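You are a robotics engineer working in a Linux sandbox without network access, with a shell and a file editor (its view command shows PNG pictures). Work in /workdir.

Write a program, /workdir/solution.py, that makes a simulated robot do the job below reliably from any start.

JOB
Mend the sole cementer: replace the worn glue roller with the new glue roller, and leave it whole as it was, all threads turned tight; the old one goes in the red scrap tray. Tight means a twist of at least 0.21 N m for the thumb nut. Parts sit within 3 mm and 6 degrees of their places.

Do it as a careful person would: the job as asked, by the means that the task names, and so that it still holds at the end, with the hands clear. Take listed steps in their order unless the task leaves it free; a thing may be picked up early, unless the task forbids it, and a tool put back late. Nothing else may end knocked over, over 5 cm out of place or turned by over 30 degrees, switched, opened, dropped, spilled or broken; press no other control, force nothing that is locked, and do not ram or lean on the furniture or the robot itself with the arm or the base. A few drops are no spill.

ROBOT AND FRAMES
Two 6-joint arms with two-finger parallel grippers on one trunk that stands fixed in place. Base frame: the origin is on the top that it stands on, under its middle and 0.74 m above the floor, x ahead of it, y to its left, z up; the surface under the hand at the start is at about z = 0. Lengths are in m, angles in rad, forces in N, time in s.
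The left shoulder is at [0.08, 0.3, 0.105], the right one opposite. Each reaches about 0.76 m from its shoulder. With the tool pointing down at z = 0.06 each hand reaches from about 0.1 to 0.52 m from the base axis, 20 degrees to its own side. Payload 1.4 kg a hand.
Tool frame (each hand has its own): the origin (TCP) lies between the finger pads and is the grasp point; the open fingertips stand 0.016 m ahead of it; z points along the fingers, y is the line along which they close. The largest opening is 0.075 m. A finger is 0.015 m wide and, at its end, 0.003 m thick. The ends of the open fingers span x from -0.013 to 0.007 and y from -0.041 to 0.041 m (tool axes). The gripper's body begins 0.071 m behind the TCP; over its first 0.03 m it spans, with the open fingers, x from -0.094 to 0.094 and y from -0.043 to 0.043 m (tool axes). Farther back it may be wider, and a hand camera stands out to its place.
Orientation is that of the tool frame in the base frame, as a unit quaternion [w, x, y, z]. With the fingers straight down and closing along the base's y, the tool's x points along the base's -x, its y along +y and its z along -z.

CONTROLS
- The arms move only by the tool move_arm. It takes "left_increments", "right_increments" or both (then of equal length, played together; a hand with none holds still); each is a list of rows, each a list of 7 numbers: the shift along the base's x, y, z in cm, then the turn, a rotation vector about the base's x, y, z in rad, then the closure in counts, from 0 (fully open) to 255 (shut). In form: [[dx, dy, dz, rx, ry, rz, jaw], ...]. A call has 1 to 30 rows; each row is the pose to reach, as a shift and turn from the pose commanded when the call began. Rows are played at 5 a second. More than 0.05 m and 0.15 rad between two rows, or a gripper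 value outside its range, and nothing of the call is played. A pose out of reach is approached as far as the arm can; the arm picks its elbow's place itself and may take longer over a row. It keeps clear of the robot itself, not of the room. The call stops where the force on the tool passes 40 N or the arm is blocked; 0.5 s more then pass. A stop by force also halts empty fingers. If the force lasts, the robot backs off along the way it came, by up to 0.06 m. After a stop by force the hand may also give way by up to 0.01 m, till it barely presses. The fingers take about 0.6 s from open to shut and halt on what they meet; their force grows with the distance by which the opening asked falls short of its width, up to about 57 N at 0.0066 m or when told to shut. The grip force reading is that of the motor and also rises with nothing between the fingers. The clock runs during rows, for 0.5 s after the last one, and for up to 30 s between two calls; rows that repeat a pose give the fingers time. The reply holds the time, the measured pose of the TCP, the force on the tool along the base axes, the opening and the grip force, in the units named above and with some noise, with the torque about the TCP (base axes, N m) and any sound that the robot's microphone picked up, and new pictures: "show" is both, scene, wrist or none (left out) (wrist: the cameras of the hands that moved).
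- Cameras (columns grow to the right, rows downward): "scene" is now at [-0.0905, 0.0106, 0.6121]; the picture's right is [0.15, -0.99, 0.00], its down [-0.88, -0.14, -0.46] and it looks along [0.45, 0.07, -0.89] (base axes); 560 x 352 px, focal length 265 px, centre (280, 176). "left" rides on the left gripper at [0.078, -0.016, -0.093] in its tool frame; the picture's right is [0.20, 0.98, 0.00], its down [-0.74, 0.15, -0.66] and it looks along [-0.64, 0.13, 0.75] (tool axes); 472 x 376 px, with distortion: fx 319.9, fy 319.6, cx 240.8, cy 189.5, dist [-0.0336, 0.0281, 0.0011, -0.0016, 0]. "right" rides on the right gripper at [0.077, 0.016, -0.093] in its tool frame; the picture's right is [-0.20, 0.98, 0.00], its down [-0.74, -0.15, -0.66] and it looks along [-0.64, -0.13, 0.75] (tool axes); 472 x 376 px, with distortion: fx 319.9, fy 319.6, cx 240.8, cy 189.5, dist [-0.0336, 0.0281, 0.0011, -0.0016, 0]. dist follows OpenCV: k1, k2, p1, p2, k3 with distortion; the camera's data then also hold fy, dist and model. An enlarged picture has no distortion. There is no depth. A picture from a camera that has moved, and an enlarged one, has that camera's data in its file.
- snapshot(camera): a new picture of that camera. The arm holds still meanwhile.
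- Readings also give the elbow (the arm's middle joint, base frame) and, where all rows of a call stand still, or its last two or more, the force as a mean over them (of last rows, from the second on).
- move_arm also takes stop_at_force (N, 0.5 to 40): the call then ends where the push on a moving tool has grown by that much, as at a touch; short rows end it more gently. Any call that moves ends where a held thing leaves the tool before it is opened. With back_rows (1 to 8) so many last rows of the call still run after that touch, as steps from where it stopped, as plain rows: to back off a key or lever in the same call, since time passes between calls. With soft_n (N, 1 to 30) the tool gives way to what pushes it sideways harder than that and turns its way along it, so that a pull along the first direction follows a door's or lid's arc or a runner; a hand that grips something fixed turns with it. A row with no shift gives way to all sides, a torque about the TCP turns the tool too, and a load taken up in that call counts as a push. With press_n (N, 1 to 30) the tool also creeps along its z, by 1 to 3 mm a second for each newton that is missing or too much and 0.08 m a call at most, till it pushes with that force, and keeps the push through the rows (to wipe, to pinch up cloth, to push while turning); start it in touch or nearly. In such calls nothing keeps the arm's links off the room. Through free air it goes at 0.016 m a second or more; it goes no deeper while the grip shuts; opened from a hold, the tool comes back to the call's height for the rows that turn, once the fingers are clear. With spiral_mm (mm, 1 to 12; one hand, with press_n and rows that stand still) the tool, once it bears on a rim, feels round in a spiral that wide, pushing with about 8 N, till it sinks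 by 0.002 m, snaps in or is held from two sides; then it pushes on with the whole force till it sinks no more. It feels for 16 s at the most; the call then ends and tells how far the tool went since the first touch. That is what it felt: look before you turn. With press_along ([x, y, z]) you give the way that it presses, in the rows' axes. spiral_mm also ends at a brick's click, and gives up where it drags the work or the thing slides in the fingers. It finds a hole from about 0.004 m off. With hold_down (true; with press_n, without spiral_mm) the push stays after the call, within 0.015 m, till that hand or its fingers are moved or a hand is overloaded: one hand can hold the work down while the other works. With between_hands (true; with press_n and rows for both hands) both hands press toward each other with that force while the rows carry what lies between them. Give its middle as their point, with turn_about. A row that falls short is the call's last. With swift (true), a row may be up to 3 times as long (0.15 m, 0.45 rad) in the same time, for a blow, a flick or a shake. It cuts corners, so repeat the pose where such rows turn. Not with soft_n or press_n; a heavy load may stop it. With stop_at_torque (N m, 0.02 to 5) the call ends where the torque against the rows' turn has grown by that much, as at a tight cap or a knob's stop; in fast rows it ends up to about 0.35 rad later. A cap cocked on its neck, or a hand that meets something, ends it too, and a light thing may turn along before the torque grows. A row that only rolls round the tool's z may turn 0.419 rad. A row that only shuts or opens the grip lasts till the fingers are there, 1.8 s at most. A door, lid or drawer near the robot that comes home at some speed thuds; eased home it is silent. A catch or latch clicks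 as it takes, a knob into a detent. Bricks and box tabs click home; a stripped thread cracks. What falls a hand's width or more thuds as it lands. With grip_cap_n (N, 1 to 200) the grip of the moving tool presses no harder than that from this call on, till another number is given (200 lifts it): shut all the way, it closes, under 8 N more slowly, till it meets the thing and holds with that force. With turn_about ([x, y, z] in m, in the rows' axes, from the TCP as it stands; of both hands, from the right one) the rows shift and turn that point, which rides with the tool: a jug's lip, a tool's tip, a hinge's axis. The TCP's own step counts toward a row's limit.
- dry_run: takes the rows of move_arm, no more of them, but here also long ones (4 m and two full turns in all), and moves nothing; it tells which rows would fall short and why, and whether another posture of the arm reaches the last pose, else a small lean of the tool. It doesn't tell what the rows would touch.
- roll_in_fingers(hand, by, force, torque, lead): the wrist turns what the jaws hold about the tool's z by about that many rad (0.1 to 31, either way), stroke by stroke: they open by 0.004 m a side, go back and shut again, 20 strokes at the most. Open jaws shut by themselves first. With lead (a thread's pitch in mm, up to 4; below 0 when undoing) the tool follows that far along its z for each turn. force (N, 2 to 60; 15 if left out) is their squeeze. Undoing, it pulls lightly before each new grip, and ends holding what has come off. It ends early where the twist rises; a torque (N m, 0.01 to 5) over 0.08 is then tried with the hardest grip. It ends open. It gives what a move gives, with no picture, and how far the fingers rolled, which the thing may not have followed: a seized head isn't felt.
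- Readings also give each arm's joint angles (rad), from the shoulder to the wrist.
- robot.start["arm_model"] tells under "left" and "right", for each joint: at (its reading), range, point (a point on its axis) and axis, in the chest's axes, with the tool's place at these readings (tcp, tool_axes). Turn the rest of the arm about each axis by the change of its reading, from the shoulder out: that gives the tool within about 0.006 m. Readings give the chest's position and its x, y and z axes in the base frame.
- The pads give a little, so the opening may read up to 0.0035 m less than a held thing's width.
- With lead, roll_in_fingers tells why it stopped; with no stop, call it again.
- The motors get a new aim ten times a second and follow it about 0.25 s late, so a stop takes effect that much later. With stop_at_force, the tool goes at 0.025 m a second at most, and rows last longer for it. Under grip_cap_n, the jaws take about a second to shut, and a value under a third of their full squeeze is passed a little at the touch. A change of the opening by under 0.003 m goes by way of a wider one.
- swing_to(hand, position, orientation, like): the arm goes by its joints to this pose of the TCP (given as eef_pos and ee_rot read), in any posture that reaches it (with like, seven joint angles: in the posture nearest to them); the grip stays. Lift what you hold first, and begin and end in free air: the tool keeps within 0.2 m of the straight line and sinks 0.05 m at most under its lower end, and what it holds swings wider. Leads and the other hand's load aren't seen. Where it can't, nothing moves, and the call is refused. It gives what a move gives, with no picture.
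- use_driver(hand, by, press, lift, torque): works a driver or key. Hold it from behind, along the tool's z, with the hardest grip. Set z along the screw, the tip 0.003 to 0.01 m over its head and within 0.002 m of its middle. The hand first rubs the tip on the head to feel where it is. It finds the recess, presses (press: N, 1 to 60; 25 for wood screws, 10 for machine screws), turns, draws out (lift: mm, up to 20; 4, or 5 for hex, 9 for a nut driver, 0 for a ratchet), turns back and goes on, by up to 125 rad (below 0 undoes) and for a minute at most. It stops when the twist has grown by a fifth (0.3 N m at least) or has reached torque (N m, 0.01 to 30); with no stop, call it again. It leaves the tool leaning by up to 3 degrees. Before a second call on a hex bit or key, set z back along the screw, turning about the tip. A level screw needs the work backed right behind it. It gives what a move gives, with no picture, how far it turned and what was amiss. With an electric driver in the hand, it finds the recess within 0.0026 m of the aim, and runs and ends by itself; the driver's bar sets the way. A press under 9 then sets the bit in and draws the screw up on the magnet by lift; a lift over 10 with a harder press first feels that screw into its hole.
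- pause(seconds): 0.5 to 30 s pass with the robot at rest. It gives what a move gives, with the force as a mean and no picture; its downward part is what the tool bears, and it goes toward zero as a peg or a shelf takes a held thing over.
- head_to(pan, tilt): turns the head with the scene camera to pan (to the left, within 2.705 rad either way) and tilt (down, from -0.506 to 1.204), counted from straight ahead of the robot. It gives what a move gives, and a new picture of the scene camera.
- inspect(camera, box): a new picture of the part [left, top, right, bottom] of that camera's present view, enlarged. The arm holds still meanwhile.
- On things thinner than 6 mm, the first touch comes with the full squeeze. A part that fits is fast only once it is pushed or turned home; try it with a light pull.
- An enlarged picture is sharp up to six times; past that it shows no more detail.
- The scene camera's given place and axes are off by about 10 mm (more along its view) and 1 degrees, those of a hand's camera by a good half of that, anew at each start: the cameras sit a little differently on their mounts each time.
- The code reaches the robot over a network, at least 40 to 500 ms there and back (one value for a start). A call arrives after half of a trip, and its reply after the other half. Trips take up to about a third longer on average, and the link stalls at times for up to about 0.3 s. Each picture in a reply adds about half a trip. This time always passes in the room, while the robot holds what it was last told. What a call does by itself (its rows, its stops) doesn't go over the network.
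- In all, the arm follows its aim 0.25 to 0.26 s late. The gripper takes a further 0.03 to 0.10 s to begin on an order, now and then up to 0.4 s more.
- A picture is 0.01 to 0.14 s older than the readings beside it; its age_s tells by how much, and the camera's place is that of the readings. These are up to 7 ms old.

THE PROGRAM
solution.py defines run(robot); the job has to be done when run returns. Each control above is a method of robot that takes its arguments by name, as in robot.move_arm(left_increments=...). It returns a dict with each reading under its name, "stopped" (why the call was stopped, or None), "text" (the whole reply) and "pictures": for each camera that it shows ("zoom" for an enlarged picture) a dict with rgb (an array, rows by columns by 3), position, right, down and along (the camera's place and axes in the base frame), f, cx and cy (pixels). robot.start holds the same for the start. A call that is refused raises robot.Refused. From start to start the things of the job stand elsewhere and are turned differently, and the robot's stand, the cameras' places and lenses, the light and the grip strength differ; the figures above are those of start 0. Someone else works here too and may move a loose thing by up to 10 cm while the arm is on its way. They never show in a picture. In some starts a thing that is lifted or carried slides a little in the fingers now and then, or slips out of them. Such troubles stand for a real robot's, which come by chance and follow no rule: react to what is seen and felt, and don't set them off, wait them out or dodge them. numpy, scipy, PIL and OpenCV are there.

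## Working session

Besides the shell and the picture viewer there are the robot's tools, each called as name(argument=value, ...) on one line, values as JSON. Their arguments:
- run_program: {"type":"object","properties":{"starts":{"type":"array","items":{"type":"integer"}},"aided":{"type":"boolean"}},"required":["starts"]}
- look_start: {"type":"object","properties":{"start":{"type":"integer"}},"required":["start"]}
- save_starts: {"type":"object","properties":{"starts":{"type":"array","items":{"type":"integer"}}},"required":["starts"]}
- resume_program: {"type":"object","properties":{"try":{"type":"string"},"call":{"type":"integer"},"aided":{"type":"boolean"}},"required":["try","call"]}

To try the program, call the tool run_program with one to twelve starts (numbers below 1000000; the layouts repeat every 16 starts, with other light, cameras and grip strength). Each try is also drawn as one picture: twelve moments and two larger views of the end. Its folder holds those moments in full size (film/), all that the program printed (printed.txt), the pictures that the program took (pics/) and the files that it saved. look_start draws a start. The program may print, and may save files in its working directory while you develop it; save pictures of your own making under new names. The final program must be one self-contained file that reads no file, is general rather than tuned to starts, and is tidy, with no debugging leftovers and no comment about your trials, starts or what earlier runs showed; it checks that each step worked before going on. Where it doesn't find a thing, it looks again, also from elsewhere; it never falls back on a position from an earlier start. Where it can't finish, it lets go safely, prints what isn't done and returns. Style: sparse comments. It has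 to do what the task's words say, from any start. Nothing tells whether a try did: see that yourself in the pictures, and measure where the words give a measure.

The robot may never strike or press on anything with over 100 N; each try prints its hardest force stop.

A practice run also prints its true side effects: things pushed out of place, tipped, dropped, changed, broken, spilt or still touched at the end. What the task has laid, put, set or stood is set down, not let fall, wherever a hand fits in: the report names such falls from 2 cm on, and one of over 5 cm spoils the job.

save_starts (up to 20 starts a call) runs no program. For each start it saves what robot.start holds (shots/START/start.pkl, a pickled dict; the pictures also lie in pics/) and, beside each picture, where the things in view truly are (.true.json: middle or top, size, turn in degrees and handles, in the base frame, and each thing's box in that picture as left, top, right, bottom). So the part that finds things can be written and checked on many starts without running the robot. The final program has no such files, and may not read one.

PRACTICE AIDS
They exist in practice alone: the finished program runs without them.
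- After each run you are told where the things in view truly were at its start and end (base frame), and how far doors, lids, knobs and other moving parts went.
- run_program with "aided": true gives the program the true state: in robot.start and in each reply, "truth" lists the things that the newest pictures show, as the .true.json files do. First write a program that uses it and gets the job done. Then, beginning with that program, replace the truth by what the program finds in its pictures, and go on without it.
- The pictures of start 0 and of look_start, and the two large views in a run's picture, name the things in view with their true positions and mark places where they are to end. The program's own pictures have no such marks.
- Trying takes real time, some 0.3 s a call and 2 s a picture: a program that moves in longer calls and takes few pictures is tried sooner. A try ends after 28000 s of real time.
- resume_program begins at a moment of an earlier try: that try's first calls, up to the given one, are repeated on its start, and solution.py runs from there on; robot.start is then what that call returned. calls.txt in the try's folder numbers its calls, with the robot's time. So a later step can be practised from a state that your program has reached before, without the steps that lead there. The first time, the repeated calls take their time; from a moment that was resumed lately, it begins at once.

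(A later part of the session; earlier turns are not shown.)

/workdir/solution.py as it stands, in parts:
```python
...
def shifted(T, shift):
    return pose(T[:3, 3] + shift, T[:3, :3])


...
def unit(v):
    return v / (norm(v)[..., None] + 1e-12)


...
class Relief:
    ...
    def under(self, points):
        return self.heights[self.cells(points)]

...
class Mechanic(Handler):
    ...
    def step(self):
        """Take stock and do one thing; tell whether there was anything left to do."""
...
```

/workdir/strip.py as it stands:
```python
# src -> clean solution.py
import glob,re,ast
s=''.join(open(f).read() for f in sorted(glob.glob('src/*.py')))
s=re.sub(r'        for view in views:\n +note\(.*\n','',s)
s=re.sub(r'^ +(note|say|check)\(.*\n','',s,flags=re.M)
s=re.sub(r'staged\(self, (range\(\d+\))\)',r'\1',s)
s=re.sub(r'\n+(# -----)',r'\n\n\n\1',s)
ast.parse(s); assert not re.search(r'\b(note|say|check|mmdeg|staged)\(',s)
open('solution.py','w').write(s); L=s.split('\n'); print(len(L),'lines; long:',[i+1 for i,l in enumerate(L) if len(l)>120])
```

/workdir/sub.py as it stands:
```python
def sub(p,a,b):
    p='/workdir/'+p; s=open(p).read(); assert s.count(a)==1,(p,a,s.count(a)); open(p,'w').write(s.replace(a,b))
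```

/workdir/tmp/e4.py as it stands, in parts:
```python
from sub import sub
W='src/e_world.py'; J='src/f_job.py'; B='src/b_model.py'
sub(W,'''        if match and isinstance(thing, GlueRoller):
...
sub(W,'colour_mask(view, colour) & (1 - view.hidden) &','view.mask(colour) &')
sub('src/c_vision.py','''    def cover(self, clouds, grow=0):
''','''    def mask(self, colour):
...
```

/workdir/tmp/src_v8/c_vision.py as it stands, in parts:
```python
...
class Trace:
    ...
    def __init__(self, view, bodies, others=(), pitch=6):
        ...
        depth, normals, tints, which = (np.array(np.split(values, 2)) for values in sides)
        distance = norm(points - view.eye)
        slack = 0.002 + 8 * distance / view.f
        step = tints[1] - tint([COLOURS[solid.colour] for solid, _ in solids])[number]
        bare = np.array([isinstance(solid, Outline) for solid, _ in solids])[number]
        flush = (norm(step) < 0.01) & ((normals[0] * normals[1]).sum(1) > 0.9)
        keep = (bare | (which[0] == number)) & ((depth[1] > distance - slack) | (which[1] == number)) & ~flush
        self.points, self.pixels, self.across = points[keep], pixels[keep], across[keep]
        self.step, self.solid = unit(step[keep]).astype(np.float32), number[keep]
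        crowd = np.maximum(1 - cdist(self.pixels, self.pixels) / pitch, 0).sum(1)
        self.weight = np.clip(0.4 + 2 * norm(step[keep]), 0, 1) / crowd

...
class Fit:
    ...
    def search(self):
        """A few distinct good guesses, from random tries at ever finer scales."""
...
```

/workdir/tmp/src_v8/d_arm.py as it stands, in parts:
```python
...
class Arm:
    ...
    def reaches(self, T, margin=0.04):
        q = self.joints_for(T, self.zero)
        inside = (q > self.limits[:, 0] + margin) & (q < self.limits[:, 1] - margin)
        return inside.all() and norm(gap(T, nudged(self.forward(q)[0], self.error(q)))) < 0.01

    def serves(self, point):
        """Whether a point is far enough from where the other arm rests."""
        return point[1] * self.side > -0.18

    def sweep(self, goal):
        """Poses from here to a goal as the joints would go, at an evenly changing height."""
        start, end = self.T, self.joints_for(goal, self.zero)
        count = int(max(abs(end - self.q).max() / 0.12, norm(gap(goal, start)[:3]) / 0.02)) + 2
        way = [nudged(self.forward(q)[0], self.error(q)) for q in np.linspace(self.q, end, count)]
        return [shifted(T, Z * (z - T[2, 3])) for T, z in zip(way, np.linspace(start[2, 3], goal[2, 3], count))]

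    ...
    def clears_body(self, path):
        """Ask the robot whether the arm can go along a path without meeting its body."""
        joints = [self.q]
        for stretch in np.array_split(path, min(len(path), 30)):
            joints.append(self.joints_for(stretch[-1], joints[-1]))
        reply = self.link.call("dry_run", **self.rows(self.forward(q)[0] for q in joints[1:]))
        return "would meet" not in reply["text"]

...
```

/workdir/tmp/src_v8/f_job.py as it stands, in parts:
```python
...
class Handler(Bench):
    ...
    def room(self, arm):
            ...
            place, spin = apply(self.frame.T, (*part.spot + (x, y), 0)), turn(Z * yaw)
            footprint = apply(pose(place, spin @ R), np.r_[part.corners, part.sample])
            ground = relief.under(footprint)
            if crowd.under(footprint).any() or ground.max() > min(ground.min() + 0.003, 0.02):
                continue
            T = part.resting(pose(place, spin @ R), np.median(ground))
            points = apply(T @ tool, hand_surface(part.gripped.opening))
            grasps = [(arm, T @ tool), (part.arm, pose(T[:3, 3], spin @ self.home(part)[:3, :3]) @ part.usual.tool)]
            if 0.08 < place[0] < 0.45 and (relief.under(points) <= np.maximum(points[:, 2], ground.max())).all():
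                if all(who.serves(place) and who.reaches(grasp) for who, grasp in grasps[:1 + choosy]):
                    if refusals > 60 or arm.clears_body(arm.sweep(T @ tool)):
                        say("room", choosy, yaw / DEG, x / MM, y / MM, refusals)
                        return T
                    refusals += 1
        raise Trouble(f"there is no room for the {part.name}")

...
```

```bash
cd /workdir && awk '/===== round 10/,/===== round 14/' runs/023_start230/log.txt | grep -vE " sight | watch |travel" | cut -c1-170 | head -90
```

```text
[548] ===== round 10 t=947.7
[550] #204 measure scrap tray n=106 0.53 [-0. -0. -0. -0.  0.  0.]
[550]    check scrap tray at [280.4 353.5  17.5] rot [-0.  0.  2.] err [-0.6  1.5 -0.5] true yaw/tilt -88.0 0
[551] #205 measure worn glue roller n=118 0.86 [-0.  -0.   0.   0.1  0.  -0. ]
[551]    check worn glue roller at [276.7 346.   26. ] rot [   0.8    0.2 -178. ] err [-0.3  1.   0. ] true yaw/tilt 92.0 12
[552] #206 measure pressure roller n=95 0.78 [ 0.  -0.   0.  -0.1 -0.  -0. ]
[552]    check pressure roller at [ 179.1 -165.4   17. ] rot [-0.1 -0.   0.4] err [-0.9 -0.4  0. ] true yaw/tilt -90.0 11
[553] #207 measure bridge plate n=145 0.70 [ 0.  0.  0.  0. -0.  0.]
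[553]    check bridge plate at [275.2  65.8  26. ] rot [ 0.  -0.  -0.2] err [-0.8 -0.2  0. ] true yaw/tilt -90.0 0
[554] #208 measure thumb nut n=34 0.76 [-0. -0.  0.  0.  0. -0.]
[554]    check thumb nut at [354.7  20.5   7.6] rot [ 0.   0.  -0.1] err [-0.3 -0.5 -0.4] true yaw/tilt -90.0 0
[555] #209 measure thumb nut n=35 0.68 [ 0. -0.  0. -0. -0. -0.]
[555]    check thumb nut at [348.8 -75.1   7.6] rot [-0. -0.  0.] err [-0.2 -0.1 -0.4] true yaw/tilt -39.0 0
[559] ----- fit pressure roller
[562] #211 measure pressure roller n=46 0.16 [  2.4 -33.3  -2.5  -1.7   0.7 -23.3]
[562]    check pressure roller at [ 179.1 -165.4   17. ] rot [-0.1 -0.   0.4] err [ 5.1 54.6  0. ] true yaw/tilt -116.0 163
[562] TROUBLE the pressure roller is not where it was
[562] ===== round 11 t=968.3
[566] #212 recall pressure roller 0.06 [ 185.6 -165.2   16.9    1.1   -0.    -1.3]
[567] #213 find pressure roller odd=0.5 0.82 [ 180.1 -220.    17.     0.3    0.   -25.6]
[567]    check pressure roller at [ 173.3 -220.1   17. ] rot [  0.    0.1 -25.9] err [-0.7 -0.1 -0. ] true yaw/tilt -116.0 163
[569] #214 measure scrap tray n=80 0.72 [ 1.4 -0.2 -0.1 -0.5  0.7 -0.4]
[569]    check scrap tray at [282.  353.4  17.3] rot [-0.5  0.7  1.5] err [ 1.   1.4 -0.7] true yaw/tilt -88.0 0
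[570] #215 measure worn glue roller n=111 0.83 [0.4 0.5 0.  0.1 0.  0.1]
[570]    check worn glue roller at [277.1 346.6  26. ] rot [   0.8    0.2 -177.9] err [ 0.1  1.6 -0. ] true yaw/tilt 92.0 12
[572] #216 measure bridge plate n=153 0.71 [ 0.3 -0.3  0.   0.  -0.   0. ]
[572]    check bridge plate at [275.5  65.4  26. ] rot [ 0.  -0.  -0.2] err [-0.5 -0.6  0. ] true yaw/tilt -90.0 0
[573] #217 measure thumb nut n=34 0.68 [ 0.5 -0.3  0.  -0.   0.  -0. ]
[573]    check thumb nut at [355.2  20.3   7.6] rot [-0.   0.  -0.1] err [ 0.2 -0.7 -0.4] true yaw/tilt -90.0 0
[574] #218 measure thumb nut n=34 0.74 [ 0.2 -0.3  0.  -0.   0.   0. ]
[574]    check thumb nut at [349.  -75.5   7.6] rot [-0.  0.  0.] err [ 0.  -0.5 -0.4] true yaw/tilt -39.0 0
[577] ----- park pressure roller
[578]    >> dry_run None ["right hand would fall short: row 16 (row 16: the arm would meet the robot's body; short by 0.049 m and 0.0 rad; no clear posture reaches the la
[579]    >> dry_run None ["right hand would fall short: row 16 (row 16: the arm would meet the robot's body; short by 0.049 m and 0.0 rad; no clear posture reaches the la
[580]    >> dry_run None ["right hand would fall short: row 16 (row 16: the arm would meet the robot's body; short by 0.041 m and 0.0 rad; no clear posture reaches the la
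[581]    >> dry_run None ["right hand would fall short: row 16 (row 16: the arm would meet the robot's body; short by 0.041 m and 0.0 rad; no clear posture reaches the la
[582]    >> dry_run None ["right hand would fall short: row 16 (row 16: the arm would meet the robot's body; short by 0.031 m and 0.0 rad; no clear posture reaches the la
[583]    >> dry_run None ["right hand would fall short: row 16 (row 16: the arm would meet the robot's body; short by 0.031 m and 0.0 rad; no clear posture reaches the la
[584]    >> dry_run None ["right hand would fall short: row 16 (row 16: the arm would meet the robot's body; short by 0.02 m and 0.0 rad; no clear posture reaches the las
[585]    >> dry_run None ["right hand would fall short: row 16 (row 16: the arm would meet the robot's body; short by 0.02 m and 0.0 rad; no clear posture reaches the las
[586] plan right cost -0.97 482 34 52 [-23.5  11.2 -96.6]
[588] #220 measure pressure roller n=69 0.35 [-2.4  0.2 -0.   0.1 -0.1 -0.1]
[588]    check pressure roller at [ 173.3 -220.1   17. ] rot [  3.4  14.8 -25.7] err [-0.7 -0.1 -0. ] true yaw/tilt -116.0 163
[588] TROUBLE the pressure roller is not where it was
[588] ===== round 12 t=998.5
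[592] #221 recall pressure roller 0.75 [ 180.5 -220.2   16.5    2.8   15.   -26.2]
[592]    check pressure roller at [ 173.7 -220.3   16.9] rot [  3.5  14.8 -26.3] err [-0.3 -0.3 -0.1] true yaw/tilt -116.0 163
[594] #222 measure scrap tray n=80 0.56 [-0.1  0.2 -0.  -0.1  0.1  0.1]
[594]    check scrap tray at [281.6 353.5  17.5] rot [-0.1  0.1  1.7] err [ 0.6  1.5 -0.5] true yaw/tilt -88.0 0
[595] #223 measure worn glue roller n=111 0.85 [ 0.  -0.   0.   0.1  0.  -0. ]
[595]    check worn glue roller at [277.1 346.5  26. ] rot [   0.8    0.2 -178. ] err [0.1 1.5 0. ] true yaw/tilt 92.0 12
[597] #224 measure bridge plate n=155 0.71 [-0.3 -0.1  0.   0.1  0.   0. ]
[597]    check bridge plate at [275.2  65.4  26. ] rot [ 0.1  0.  -0.2] err [-0.8 -0.6  0. ] true yaw/tilt -90.0 0
[598] #225 measure thumb nut n=34 0.68 [-0.3 -0.  -0.   0.   0.  -0. ]
[598]    check thumb nut at [354.9  20.2   7.6] rot [ 0.   0.  -0.1] err [-0.1 -0.8 -0.4] true yaw/tilt -90.0 0
[599] #226 measure thumb nut n=34 0.73 [-0.3 -0.  -0.  -0.   0.   0. ]
[599]    check thumb nut at [348.7 -75.5   7.6] rot [-0.  0.  0.] err [-0.3 -0.5 -0.4] true yaw/tilt -39.0 0
[602] ----- park pressure roller
[603]    >> dry_run None ["right hand would fall short: row 16 (row 16: the arm would meet the robot's body; short by 0.02 m and 0.0 rad; no clear posture reaches the las
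[604]    >> dry_run None ["right hand would fall short: row 16 (row 16: the arm would meet the robot's body; short by 0.02 m and 0.0 rad; no clear posture reaches the las
[605] plan right cost -1.07 444 34 52 [-15.2 -30.6 -94. ]
[607] #228 measure pressure roller n=86 0.60 [-2.1 -1.8  0.3  0.1 -0.   1.4]
[607]    check pressure roller at [ 171.6 -222.1   17.2] rot [  0.1   0.1 -25.1] err [-2.4 -2.1  0.2] true yaw/tilt -116.0 163
[609] #230 measure pressure roller n=93 0.62 [ 0.2  0.   0.6 -0.   0.  -0.1]
[609]    check pressure roller at [ 171.8 -222.1   17.8] rot [  0.1   0.1 -25.2] err [-2.2 -2.1  0.8] true yaw/tilt -116.0 163
[611] #232 measure pressure roller n=109 0.61 [ 0.1  0.1  0.  -0.4  0.2 -0.5]
[611]    check pressure roller at [ 171.9 -222.    17.8] rot [ -0.3   0.2 -25.7] err [-2.1 -2.   0.8] true yaw/tilt -116.0 163
[612] seized pressure roller 0.0335 58.4
[613] lift [ 0.2  0.1 -0.2  0.3 -0.2  0.2] [-0.2  0.7 -5.6] 0.0335
[614] #234 measure pressure roller n=69 0.62 [ 0.6 -0.8 -4.9  4.7 -2.2  1.3]
[614]    check pressure roller at [ 172.7 -222.7   23.1] rot [  5.1  -1.1 -24.2] err [-1.3 -3.7 -3.9] true yaw/tilt -116.0 163
[615] room True 0.0 0.0 -41.07523258028154 0
[617] #236 measure pressure roller n=69 0.59 [-0.1  0.1  0.1 -0.2  0.  -0. ]
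[617]    check pressure roller at [ 174.6 -204.5   32.6] rot [ 0.1  0.1 -0.2] err [-0.4 -2.5 -3.4] true yaw/tilt -92.0 162
[619] down 0.003 [-0.2  0.2  0.3 -0.1  0.2  0.1] [-0.1 -0.2  2.7]
[623] #238 measure pressure roller n=98 0.58 [-0.9  0.7  0.2  0.3  0.  -0.6]
[623]    check pressure roller at [ 173.8 -205.1   17.8] rot [ 0.3  0.1 -0.4] err [-1.2 -1.1  0.8] true yaw/tilt -91.0 162
[623] ===== round 13 t=1045.0
[626] #239 measure scrap tray n=80 0.63 [-2.5 -0.7 -0.2 -1.   0.3  1.3]
[626]    check scrap tray at [279.2 353.1  17.3] rot [-1.   0.3  2.9] err [-1.8  1.1 -0.7] true yaw/tilt -88.0 0
[627] #240 measure worn glue roller n=111 0.81 [0.1 0.2 0.  0.1 0.  0. ]
[627]    check worn glue roller at [277.2 346.8  25.9] rot [   0.8    0.2 -177.9] err [ 0.2  1.8 -0.1] true yaw/tilt 92.0 12
[629] #241 measure pressure roller n=92 0.79 [ 0.7  0.6  0.  -0.1  0.  -1. ]
[629]    check pressure roller at [ 174.5 -204.6   17. ] rot [-0.   0.1 -1.4] err [-0.5 -0.6  0. ] true yaw/tilt -91.0 162
[631] #242 measure bridge plate n=144 0.70 [ 0.   0.2  0.   0.  -0.1 -0. ]
[631]    check bridge plate at [275.3  65.6  26. ] rot [ 0.  -0.1 -0.2] err [-0.7 -0.4  0. ] true yaw/tilt -90.0 0
[632] #243 measure thumb nut n=34 0.70 [-0.1  0.1 -0.   0.   0.   0. ]
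[632]    check thumb nut at [354.8  20.3   7.6] rot [ 0.   0.  -0.1] err [-0.2 -0.7 -0.4] true yaw/tilt -90.0 0
[633] #244 measure thumb nut n=35 0.67 [ 0.1  0.1  0.  -0.   0.   0. ]
[633]    check thumb nut at [348.8 -75.4   7.6] rot [-0.  0.  0.] err [-0.2 -0.4 -0.4] true yaw/tilt -39.0 0
```

```bash
cd /workdir && cat > t40.py <<'E'
import glob,re,sys
for d in sorted(glob.glob('runs/023_start*')+glob.glob('runs/021_start*')):
    L=open(d+'/log.txt').read().split('\n')
    idx=[i for i,l in enumerate(L) if '----- fit thumb nut' in l]
    for i in idx:
        yaw=None; eng=None; tw=[]; fin=None
        for l in L[i+1:]:
            if '=====' in l: break
            m=re.search(r'check thumb nut.*true yaw/tilt (\S+)',l)
            if m: yaw=float(m[1])
            if ' turned ' in l: eng=yaw
            m=re.search(r'twist (\S+) (\S+)',l)
            if m: tw.append(float(m[2]))
        if eng is not None and tw: print(d[5:],'engaged at',eng,'final',yaw,'diff %.0f'%((yaw-eng+180)%360-180),'twist',max(tw))
E
python3 t40.py
```

```text
021_start224 engaged at -36.0 final -67.0 diff -31 twist 0.55
021_start224 engaged at -36.0 final -67.0 diff -31 twist 0.6
021_start225 engaged at -51.0 final -82.0 diff -31 twist 0.67
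021_start225 engaged at -48.0 final -77.0 diff -29 twist 0.56
021_start226 engaged at -75.0 final -104.0 diff -29 twist 0.53
021_start226 engaged at -49.0 final -74.0 diff -25 twist 0.51
021_start227 engaged at -52.0 final -82.0 diff -30 twist 0.53
021_start227 engaged at -43.0 final -67.0 diff -24 twist 0.5
021_start228 engaged at -47.0 final -80.0 diff -33 twist 0.6
021_start228 engaged at -49.0 final -80.0 diff -31 twist 0.57
021_start229 engaged at -31.0 final -57.0 diff -26 twist 0.48
021_start229 engaged at -52.0 final -81.0 diff -29 twist 0.6
021_start230 engaged at -51.0 final -80.0 diff -29 twist 0.49
021_start231 engaged at -50.0 final -84.0 diff -34 twist 0.6
021_start231 engaged at -47.0 final -83.0 diff -36 twist 0.72
021_start232 engaged at -47.0 final -100.0 diff -53 twist 0.48
021_start232 engaged at -149.0 final -177.0 diff -28 twist 0.52
021_start233 engaged at -53.0 final -110.0 diff -57 twist 0.53
021_start233 engaged at -81.0 final -107.0 diff -26 twist 0.47
021_start304 engaged at -31.0 final -61.0 diff -30 twist 0.55
021_start304 engaged at -148.0 final -176.0 diff -28 twist 0.62
021_start309 engaged at -30.0 final -59.0 diff -29 twist 0.55
021_start309 engaged at -53.0 final -134.0 diff -81 twist 0.62
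023_start230 engaged at -48.0 final -81.0 diff -33 twist 0.6
023_start230 engaged at -57.0 final -89.0 diff -32 twist 0.65
023_start234 engaged at -46.0 final -78.0 diff -32 twist 0.55
023_start234 engaged at -55.0 final -81.0 diff -26 twist 0.54
023_start235 engaged at -48.0 final -81.0 diff -33 twist 0.58
023_start235 engaged at -49.0 final -80.0 diff -31 twist 0.64
023_start236 engaged at -43.0 final -79.0 diff -36 twist 0.67
023_start236 engaged at -47.0 final -74.0 diff -27 twist 0.6
023_start237 engaged at -50.0 final -81.0 diff -31 twist 0.52
023_start237 engaged at -45.0 final -84.0 diff -39 twist 0.78
023_start238 engaged at -74.0 final -103.0 diff -29 twist 0.57
023_start238 engaged at -35.0 final -70.0 diff -35 twist 0.69
023_start239 engaged at -48.0 final -73.0 diff -25 twist 0.46
023_start239 engaged at -80.0 final -106.0 diff -26 twist 0.48
023_start240 engaged at -32.0 final -62.0 diff -30 twist 0.5
023_start240 engaged at -37.0 final -66.0 diff -29 twist 0.57
023_start241 engaged at -50.0 final -82.0 diff -32 twist 0.59
023_start241 engaged at -62.0 final -91.0 diff -29 twist 0.67
023_start242 engaged at -76.0 final -127.0 diff -51 twist 0.6
023_start242 engaged at -53.0 final -88.0 diff -35 twist 0.72
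023_start243 engaged at -47.0 final -77.0 diff -30 twist 0.5
023_start243 engaged at -45.0 final -150.0 diff -105 twist 0.48
023_start309 engaged at -32.0 final -62.0 diff -30 twist 0.54
023_start309 engaged at -55.0 final -89.0 diff -34 twist 0.61
```

```bash
cd /workdir && python3 strip.py && cat > lint.py <<'E'
import ast,re,collections
src=open('solution.py').read(); tree=ast.parse(src)
names=collections.Counter(n.id for n in ast.walk(tree) if isinstance(n,ast.Name) and isinstance(n.ctx,ast.Load))
attrs=collections.Counter(n.attr for n in ast.walk(tree) if isinstance(n,ast.Attribute) and isinstance(n.ctx,ast.Load))
for n in tree.body:
    if isinstance(n,(ast.Import,ast.ImportFrom)):
        for a in n.names:
            if not names[a.asname or a.name]: print('unused import',a.name)
    if isinstance(n,ast.Assign):
        for t in ast.walk(n.targets[0]):
            if isinstance(t,ast.Name) and not names[t.id]: print('unused global',t.id)
for n in ast.walk(tree):
    if isinstance(n,(ast.FunctionDef,ast.ClassDef)) and not names[n.name]+attrs[n.name] and not n.name.startswith('__'): print('unused def',n.name)
    if isinstance(n,ast.FunctionDef):
        st={x.id for x in ast.walk(n) if isinstance(x,ast.Name) and isinstance(x.ctx,ast.Store)}|{a.arg for a in n.args.args}
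        ld={x.id for x in ast.walk(n) if isinstance(x,ast.Name) and isinstance(x.ctx,ast.Load)}
        u=st-ld-{'_','self'}
        if u: print('unused local',n.name,u)
    if isinstance(n,ast.Attribute) and isinstance(n.ctx,ast.Store) and not attrs[n.attr]: print('unused attr',n.attr)
import builtins
defined=set(dir(builtins))|{x.id for x in ast.walk(tree) if isinstance(x,ast.Name) and isinstance(x.ctx,ast.Store)}|{x.arg for x in ast.walk(tree) if isinstance(x,ast.arg)}|{x.name for x in ast.walk(tree) if isinstance(x,(ast.FunctionDef,ast.ClassDef,ast.ExceptHandler))}|{a.asname or a.name for x in ast.walk(tree) if isinstance(x,(ast.Import,ast.ImportFrom)) for a in x.names}
print('undefined',set(names)-defined)
print(re.findall(r'\b(?:say|note|check|staged|truth|open|print|mmdeg)\(.*',src))
E
python3 lint.py; grep -n "#" solution.py | cut -c1-170
```

```text
1768 lines; long: []
unused def run
unused local hit {'eye'}
unused local way_round {'view'}
unused attr solid
undefined set()
['print("The glue roller is replaced, both thumb nuts are tight and the worn roller lies in the scrap tray.")', 'print(f"Not finished: {trouble}. Not in place or not tight: {left_over}.")']
32:# ---------------------------------------------------------------- poses
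105:# ---------------------------------------------------------------- solids
250:# ---------------------------------------------------------------- the things, in mm
256:# The machine's origin is on the table under the rollers' middle; y runs along them to the motor.
275:                   *[Rod("worn", 1, (j * y, j * (y + 0.1)), radius, traced=False)   # its faces mirror the table
294:# A finger's silhouette as the hand camera sees it, in tool axes with y from the pad outward.
332:# The tool's pose in a part's frame, the part's thickness between the pads and their opening round it in mm.
339:    axis = None         # the axis that it is round about
340:    twofold = False     # whether it looks the same after a half turn
341:    lies = (-Z,)        # its directions that can point down at rest, by their distance from upright
342:    wobble = 1.5        # by how many degrees it may be off these
343:    heave = 4           # by how many mm it may seem to be off the ground
344:    riders = ()         # the parts that sit in it when it is looked for
345:    proof = 0.42        # the least rating at which it counts as found
398:    pinches = ()        # where it can be held: point, closing direction and thickness; the usual one first
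399:    pad = (-4, 0, 8)    # the point of the tool that goes there
400:    lean = 20           # of the hand in the usual grip, in degrees
401:    gates = ()          # heights above its seat at which it enters something narrow
402:    creep = 3           # by how many mm it is taken to shift in the fingers
499:# ---------------------------------------------------------------- pictures
725:# ---------------------------------------------------------------- arms
836:    # The error of the readings is a Gaussian process: fixed offsets of the joints, the base and the
837:    # camera, a part that drifts with posture, the gears' play, and a part that any motion renews.
956:# ---------------------------------------------------------------- looking
958:# A patch of colour: how unlikely it is, where it lies, the point of the thing that it shows, and to within how many mm.
1241:# ---------------------------------------------------------------- handling
1397:        else:   # with its top towards its arm, it can be righted next
1512:# ---------------------------------------------------------------- the job
1633:        if nut.last is not None:    # once out of sight, it may have turned over unnoticed
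```

```bash
cd /workdir && grep -n "\.solid\b" *.py src/*.py | grep -v "^solution" | head; python3 - <<'E'
from sub import sub
sub('src/c_vision.py','''        self.step, self.solid = unit(step[keep]).astype(np.float32), number[keep]
''','''        self.step = unit(step[keep]).astype(np.float32)
''')
E
python3 strip.py; python3 lint.py | head -5; sed -n 1375,1400p solution.py
```

```text
dev.py:57:                B=np.array([((v.project(move_pts(t.points,t.solid,B0,b))-t.pixels)*t.across).sum(1)/.01 for b in Bs]).T
t35.py:8:    for s in np.unique(t.solid): m=t.solid==s; print(s,m.sum(),t.weight[m].sum().round(1),np.average(cl[m],weights=t.weight[m]).round(2),np.average(abs(o[m])<1.5,weights=t.weight[m]).round(2))
src/c_vision.py:121:        self.step, self.solid = unit(step[keep]).astype(np.float32), number[keep]
1768 lines; long: []
unused def run
unused local hit {'eye'}
unused local way_round {'view'}
undefined set()
['print("The glue roller is replaced, both thumb nuts are tight and the worn roller lies in the scrap tray.")', 'print(f"Not finished: {trouble}. Not in place or not tight: {left_over}.")']
        options = []
        for spare, cost in ((18, 0), (32, 0.3), (10, 1.5)):
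            for T, grip in self.holds(part, part.grips(spare)):
                rank, R = self.righting(part, T, grip.tool, grip.opening, -0.001)
                slant = max((T @ grip.tool)[2, 2], R[2] @ grip.tool[:3, 2])
                off_centre = norm(apply(grip.tool, np.multiply(part.pad, MM)) - part.centroid) / 0.1
                drawback = rank + cost + slant + off_centre + (grip.width < 6)
                options.append((RNG.normal(drawback, part.whim / 3), T, grip))
        for (_, T, grip), arm in product(sorted(options, key=lambda option: option[0])[:150], (part.arm, *self.arms)):
            if self.can_take(arm, T, grip):
                part.T = T
                return arm, grip
        raise Trouble(f"the {part.name} lies where no hand can take it")

    def room(self, arm):
        """A pose on free, flat ground near its spot for what an arm holds."""
        part, tool = arm.load, inv(arm.load.held)
        relief = Relief(self.known([part]), 0.008)
        crowd = Relief([other for other in self.known([part]) if other in self.loose], 0.016)
        _, R = self.righting(part, part.T, tool, part.gripped.opening, 0.005)
        if R[2, 2] > 0.8:
            R = turn(Z * (yaw_of(self.frame.T @ part.aligned(part.seat, np.eye(4))) - yaw_of(R))) @ R
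        else:   # with its top towards its arm, it can be righted next
            R = turn(Z * (RNG.normal(125 * DEG * part.arm.side, part.whim) - np.arctan2(R[1, 2], R[0, 2]))) @ R
        steps = 0.1 * np.sinh(np.linspace(-2, 2, 41))
        options = sorted(product(np.arange(-180, 180, 30) * DEG, steps, steps),
```

```bash
cd /workdir && awk '/===== round 7/,/===== round 13/' runs/023_start238/log.txt | grep -E "new glue|TROUBLE|-----|plan|room|seized|>>|down|lift" | cut -c1-170 | head -90
```

```text
[405] #119 measure new glue roller n=116 0.79 [-0.1 -0.  -0.  -0.  -0.  -0. ]
[405]    check new glue roller at [ 269.5 -205.9   30. ] rot [-0.  -0.   0.1] err [ 0.5  0.1 -0. ] true yaw/tilt -90.0 7
[421] ----- fit new glue roller
[423] #127 measure new glue roller n=61 0.82 [-0.1  1.1  2.2 -0.4 -0.   0.1]
[423]    check new glue roller at [ 269.4 -204.8   32.2] rot [-0.4 -0.   0.2] err [0.4 1.2 2.2] true yaw/tilt -90.0 7
[425] #129 measure new glue roller n=71 0.75 [-0.6 -2.2  0.9  0.4  0.  -0.1]
[425]    check new glue roller at [ 268.8 -207.    33.1] rot [-0.1 -0.   0.1] err [-0.2 -1.   3.1] true yaw/tilt -90.0 7
[427] #131 measure new glue roller n=108 0.72 [-0.1  1.2 -1.7 -0.5 -0.  -0.1]
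[427]    check new glue roller at [ 268.7 -205.8   31.3] rot [-0.6 -0.   0. ] err [-0.3  0.2  1.3] true yaw/tilt -90.0 7
[429] seized new glue roller 0.0433 53.0
[430] lift [ 2.8  1.2 -1.2  0.2 -0.3 -0.1] [ 0.1 -1.2 -5.1] 0.0433
[431] lift [ 1.8  0.6 -1.6  0.3 -0.8  0. ] [-0.6  0.6 -5.4] 0.0433
[432] #133 measure new glue roller n=95 0.74 [ 0.1  0.2 -0.1  0.2  0.   0.1]
[432]    check new glue roller at [ 270.7 -204.9   54.7] rot [-0.  -0.8  0.1] err [0.7 1.1 2.7] true yaw/tilt -90.0 8
[433]    >> move_arm stopped in row 11 (right hand): the held thing left the tool; the commanded pose is now the measured one ['stopped in row 11 (right hand): the held t
[433] TROUBLE the new glue roller slipped out of the fingers
[438] #134 find new glue roller odd=0.6 0.81 [ 314.7 -160.5   22.1   -0.3   -0.     9.8]
[438]    check new glue roller at [ 316.6 -163.3   22. ] rot [ 0.  -0.   9.1] err [-0.4 -0.3 -0. ] true yaw/tilt -81.0 67
[456] ----- park new glue roller
[456] TROUBLE the new glue roller lies where no hand can take it
[461] #145 recall new glue roller 0.72 [ 314.7 -160.2   22.5   -0.2   -0.     9.8]
[461]    check new glue roller at [ 316.7 -163.    22. ] rot [ 0.  -0.   9.1] err [-0.3 -0.  -0. ] true yaw/tilt -81.0 67
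[472] ----- park gap block
[473] plan right cost 0.62 136 3 21 [   0.    -0.1 -100. ]
[484] seized gap block 0.0028 52.8
[485] lift [ 1.   0.9 -2.9 -0.1  0.1 -0. ] [ 1.   0.2 -2.5] 0.0028
[486] lift [ 1.5  0.5 -2.7 -0.2  0.2 -0.1] [ 0.  -0.3 -3.6] 0.0028
[487] lift [ 1.   0.2 -3.5 -0.3  0.4 -0.2] [ 0.   0.5 -3.8] 0.0028
[489] room True 0.0 30.45202934471429 10.016675001984412 0
[493] down 0.003 [-0.1 -0.4 -2.4  0.1 -0.2  0.1] [-2.1 -0.5  2.3]
[494] down 0.006 [-0.1 -0.1 -2.6  0.1 -0.1 -0.2] [-1.4 -0.3  2.8]
[505] #166 recall new glue roller 0.72 [ 314.7 -160.3   22.5   -0.2   -0.     9.8]
[505]    check new glue roller at [ 316.7 -163.1   22. ] rot [ 0.  -0.   9.2] err [-0.3 -0.1 -0. ] true yaw/tilt -81.0 67
[517] ----- park new glue roller
[518] plan right cost -1.00 352 44 62 [   0.    0. -100.]
[520] #174 measure new glue roller n=74 0.77 [-2.1 -2.6 -0.8 -0.3 -0.   0.1]
[520]    check new glue roller at [ 314.6 -165.7   21.1] rot [-0.3 -0.   9.3] err [-2.4 -2.7 -0.9] true yaw/tilt -81.0 67
[522] #176 measure new glue roller n=82 0.79 [ 0.1  1.   0.4 -0.6 -0.1  0.1]
[522]    check new glue roller at [ 314.7 -164.7   21.5] rot [-0.9 -0.1  9.4] err [-2.3 -1.7 -0.5] true yaw/tilt -81.0 67
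[524] #178 measure new glue roller n=115 0.68 [-0.1  0.4 -0.4  0.1  0.  -0. ]
[524]    check new glue roller at [ 314.5 -164.2   21.1] rot [-0.8 -0.1  9.4] err [-2.5 -1.2 -0.9] true yaw/tilt -81.0 67
[527] seized new glue roller 0.0433 53.2
[528] lift [ 1.4  0.8 -2.   0.1 -0.1 -0. ] [-0.3 -0.7 -6.9] 0.0433
[529] lift [ 1.7  0.8 -1.5  0.1 -0.  -0.1] [-1.2  0.1 -6.2] 0.0433
[530] lift [ 1.4 -0.1 -1.  -0.1 -0.1 -0.1] [-1.6 -0.5 -6.8] 0.0433
[531] #180 measure new glue roller n=84 0.70 [ 0.5 -0.2  0.3  0.5  0.1  0. ]
[531]    check new glue roller at [ 316.5 -164.5   63.3] rot [-0.5 -0.2  9.3] err [-1.5 -1.5  0.3] true yaw/tilt -81.0 66
[532] room True -29.999999999999996 41.075232580281586 -169.83824372926156 0
[534] #182 measure new glue roller n=85 0.65 [ 0.1  0.2 -0.  -0.4  0.2  0. ]
[534]    check new glue roller at [ 191. -335.   36.] rot [ -0.3   0.2 -29.6] err [-2. -2.  1.] true yaw/tilt -120.0 67
[538] down 0.003 [ 0.3 -0.5  1.8  0.  -0.  -0.2] [-2.9 -0.3  4.8]
[542] #184 measure new glue roller n=66 0.83 [-0.4 -0.4 -0.9 -0.3  0.2  0.1]
[542]    check new glue roller at [ 188.  -332.6   23. ] rot [ -0.4   0.1 -30.2] err [-3.  -2.6  1. ] true yaw/tilt -120.0 67
[549] #187 measure new glue roller n=82 0.76 [ 3.8  2.6 -0.1 -0.4  0.2 -0.3]
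[549]    check new glue roller at [ 191.8 -329.9   21.9] rot [ -0.5   0.1 -30.4] err [ 0.8  0.1 -0.1] true yaw/tilt -120.0 67
[563] ----- fit new glue roller
[565] #195 measure new glue roller n=60 0.84 [-1.5 -1.2  1.  -0.6  0.3  0.3]
[565]    check new glue roller at [ 190.2 -331.2   22.8] rot [ -1.1   0.3 -30.2] err [-0.8 -1.2  0.8] true yaw/tilt -120.0 67
[567] #197 measure new glue roller n=70 0.76 [-1.1 -1.3  0.3  0.7 -0.4  0.2]
[567]    check new glue roller at [ 189.1 -332.4   23.2] rot [ -0.3   0.1 -29.9] err [-1.9 -2.4  1.2] true yaw/tilt -120.0 67
[568]    >> move_arm None ["right hand out of reach, approached as far as the arm can: row 2 (row 2: the arm would meet the robot's body; short by 0.009 m and 0.0 rad)"]
[569] #199 measure new glue roller n=90 0.73 [ 0.4  0.4  0.1 -0.4  0.2 -0.1]
[569]    check new glue roller at [ 189.6 -332.    23.2] rot [ -0.8   0.2 -30.1] err [-1.4 -2.   1.2] true yaw/tilt -120.0 67
[570]    >> move_arm None ["right hand out of reach, approached as far as the arm can: row 1 (row 1: the arm would meet the robot's body; short by 0.033 m and 0.0 rad)"]
[571]    >> move_arm None ["right hand out of reach, approached as far as the arm can: row 1 (row 1: the arm would meet the robot's body; short by 0.033 m and 0.0 rad)"]
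[572]    >> move_arm None ["right hand out of reach, approached as far as the arm can: row 1 (row 1: the arm would meet the robot's body; short by 0.033 m and 0.0 rad)"]
[573]    >> move_arm None ["right hand out of reach, approached as far as the arm can: row 1 (row 1: the arm would meet the robot's body; short by 0.033 m and 0.0 rad)"]
[574]    >> move_arm None ["right hand out of reach, approached as far as the arm can: row 1 (row 1: the arm would meet the robot's body; short by 0.003 m and 0.0 rad)"]
[574] seized new glue roller 0.0 40.1
[574] TROUBLE the fingers miss the new glue roller
[580] #200 recall new glue roller 0.76 [ 191.4 -329.8   20.5   -1.7    0.5  -30.7]
[580]    check new glue roller at [ 194.1 -331.7   22. ] rot [ -0.   -0.  -31.4] err [ 1.1 -0.7 -0. ] true yaw/tilt -120.0 72
[600] ----- fit new glue roller
[602] #210 measure new glue roller n=63 0.85 [-2.7 -0.9  1.1 -0.8  0.5  1.2]
[602]    check new glue roller at [ 191.3 -332.5   23. ] rot [ -0.9   0.2 -30.2] err [-1.7 -1.5  1. ] true yaw/tilt -120.0 72
[604] #212 measure new glue roller n=73 0.78 [-0.1 -0.   0.3  0.  -0.   0.2]
[604]    check new glue roller at [ 191.2 -332.5   23.3] rot [ -0.8   0.2 -29.9] err [-1.8 -1.5  1.3] true yaw/tilt -120.0 72
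[606] #214 measure new glue roller n=114 0.72 [ 0.2 -0.4 -0.1  0.3 -0.2 -0.2]
[606]    check new glue roller at [ 191.4 -332.9   23.3] rot [ -0.5   0.1 -30.1] err [-1.6 -1.9  1.3] true yaw/tilt -120.0 72
[609] seized new glue roller 0.0434 52.9
[610] lift [ 2.  -0.2  1.  -0.3 -0.5  0.3] [-0.7 -0.8 -5.4] 0.0434
[611] #216 measure new glue roller n=95 0.67 [ 0.2 -0.2 -0.  -0.1  0.  -0.2]
[611]    check new glue roller at [ 193.6 -333.4   34.3] rot [ -0.8  -0.4 -30.1] err [-0.4 -1.4  2.3] true yaw/tilt -120.0 72
[615] #218 measure new glue roller n=137 0.79 [-0.  -0.3  0.2 -0.1 -0.   0.1]
[615] #219 measure new glue roller n=137 0.79 [-0.  -0.3  0.2 -0.1 -0.   0.1]
[615]    check new glue roller at [171.7  83.1 168.2] rot [ 2.3  0.4 -0.1] err [-0.3  0.1  0.2] true yaw/tilt -90.0 73
[622] #221 measure new glue roller n=127 0.75 [ 0.   0.3 -0.1  0.  -0.   0. ]
[622] #222 measure new glue roller n=127 0.75 [ 0.   0.3 -0.1  0.  -0.   0. ]
[622]    check new glue roller at [175.7  77.  128.3] rot [-0.2  0.  -0. ] err [-0.3 -0.   0.3] true yaw/tilt -90.0 72
[634] #224 measure new glue roller n=72 0.66 [-0.1  0.  -0.1 -0.   0.  -0. ]
```

```bash
cd /workdir && python3 - <<'E'
from sub import sub
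sub('src/d_arm.py','''        """Ask the robot whether the arm can go along a path without meeting its body."""
        joints = [self.q]
''','''        """Ask the robot whether the arm can go along a path, and a little inward, without meeting its body."""
        path = [*path, shifted(path[-1], unit(self.shoulder - path[-1][:3, 3]) * (0.008, 0.008, 0))]
        joints = [self.q]
''')
sub('src/f_job.py','''            if 0.08 < place[0] < 0.45 and (relief.under(points) <= np.maximum(points[:, 2], ground.max())).all():
                if all(who.serves(place) and who.reaches(grasp) for who, grasp in grasps[:1 + choosy]):
                    if refusals > 60 or arm.clears_body(arm.sweep(T @ tool)):
''','''            del grasps[1 + choosy:]
            if 0.08 < place[0] < 0.45 and (relief.under(points) <= np.maximum(points[:, 2], ground.max())).all():
                if all(who.serves(place) and who.reaches(grasp) for who, grasp in grasps):
                    if refusals > 60 or all(who.clears_body(who.sweep(grasp)) for who, grasp in grasps):
''')
E
export OMP_NUM_THREADS=1
./build.sh; timeout 560 python3 fake.py 7 "(2,(316,-163),(0,0,-1),9)" > tmp/fake_b.txt 2>&1; grep -E "(-----|TROUBLE|Not fin|The glue|Traceback|Error)" tmp/fake_b.txt | tr '\n' ' '; python3 strip.py; python3 lint.py | head -4; rm -rf tmp/src_v9; cp -r src tmp/src_v9; cp solution.py tmp/solution_v9.py
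```

```text
----- park thumb nut ----- park thumb nut ----- park bridge plate ----- park pressure roller ----- park gap block ----- park gap block ----- scrap worn glue roller ----- fit new glue roller TROUBLE the fingers miss the new glue roller ----- park gap block TROUBLE the gap block is not where it was TROUBLE the gap block is not where it was ----- fit new glue roller ----- fit gap block ----- fit gap block ----- fit pressure roller ----- fit bridge plate ----- fit thumb nut ----- fit thumb nut The glue roller is replaced, both thumb nuts are tight and the worn roller lies in the scrap tray. 1770 lines; long: []
unused def run
unused local hit {'eye'}
unused local way_round {'view'}
undefined set()
```

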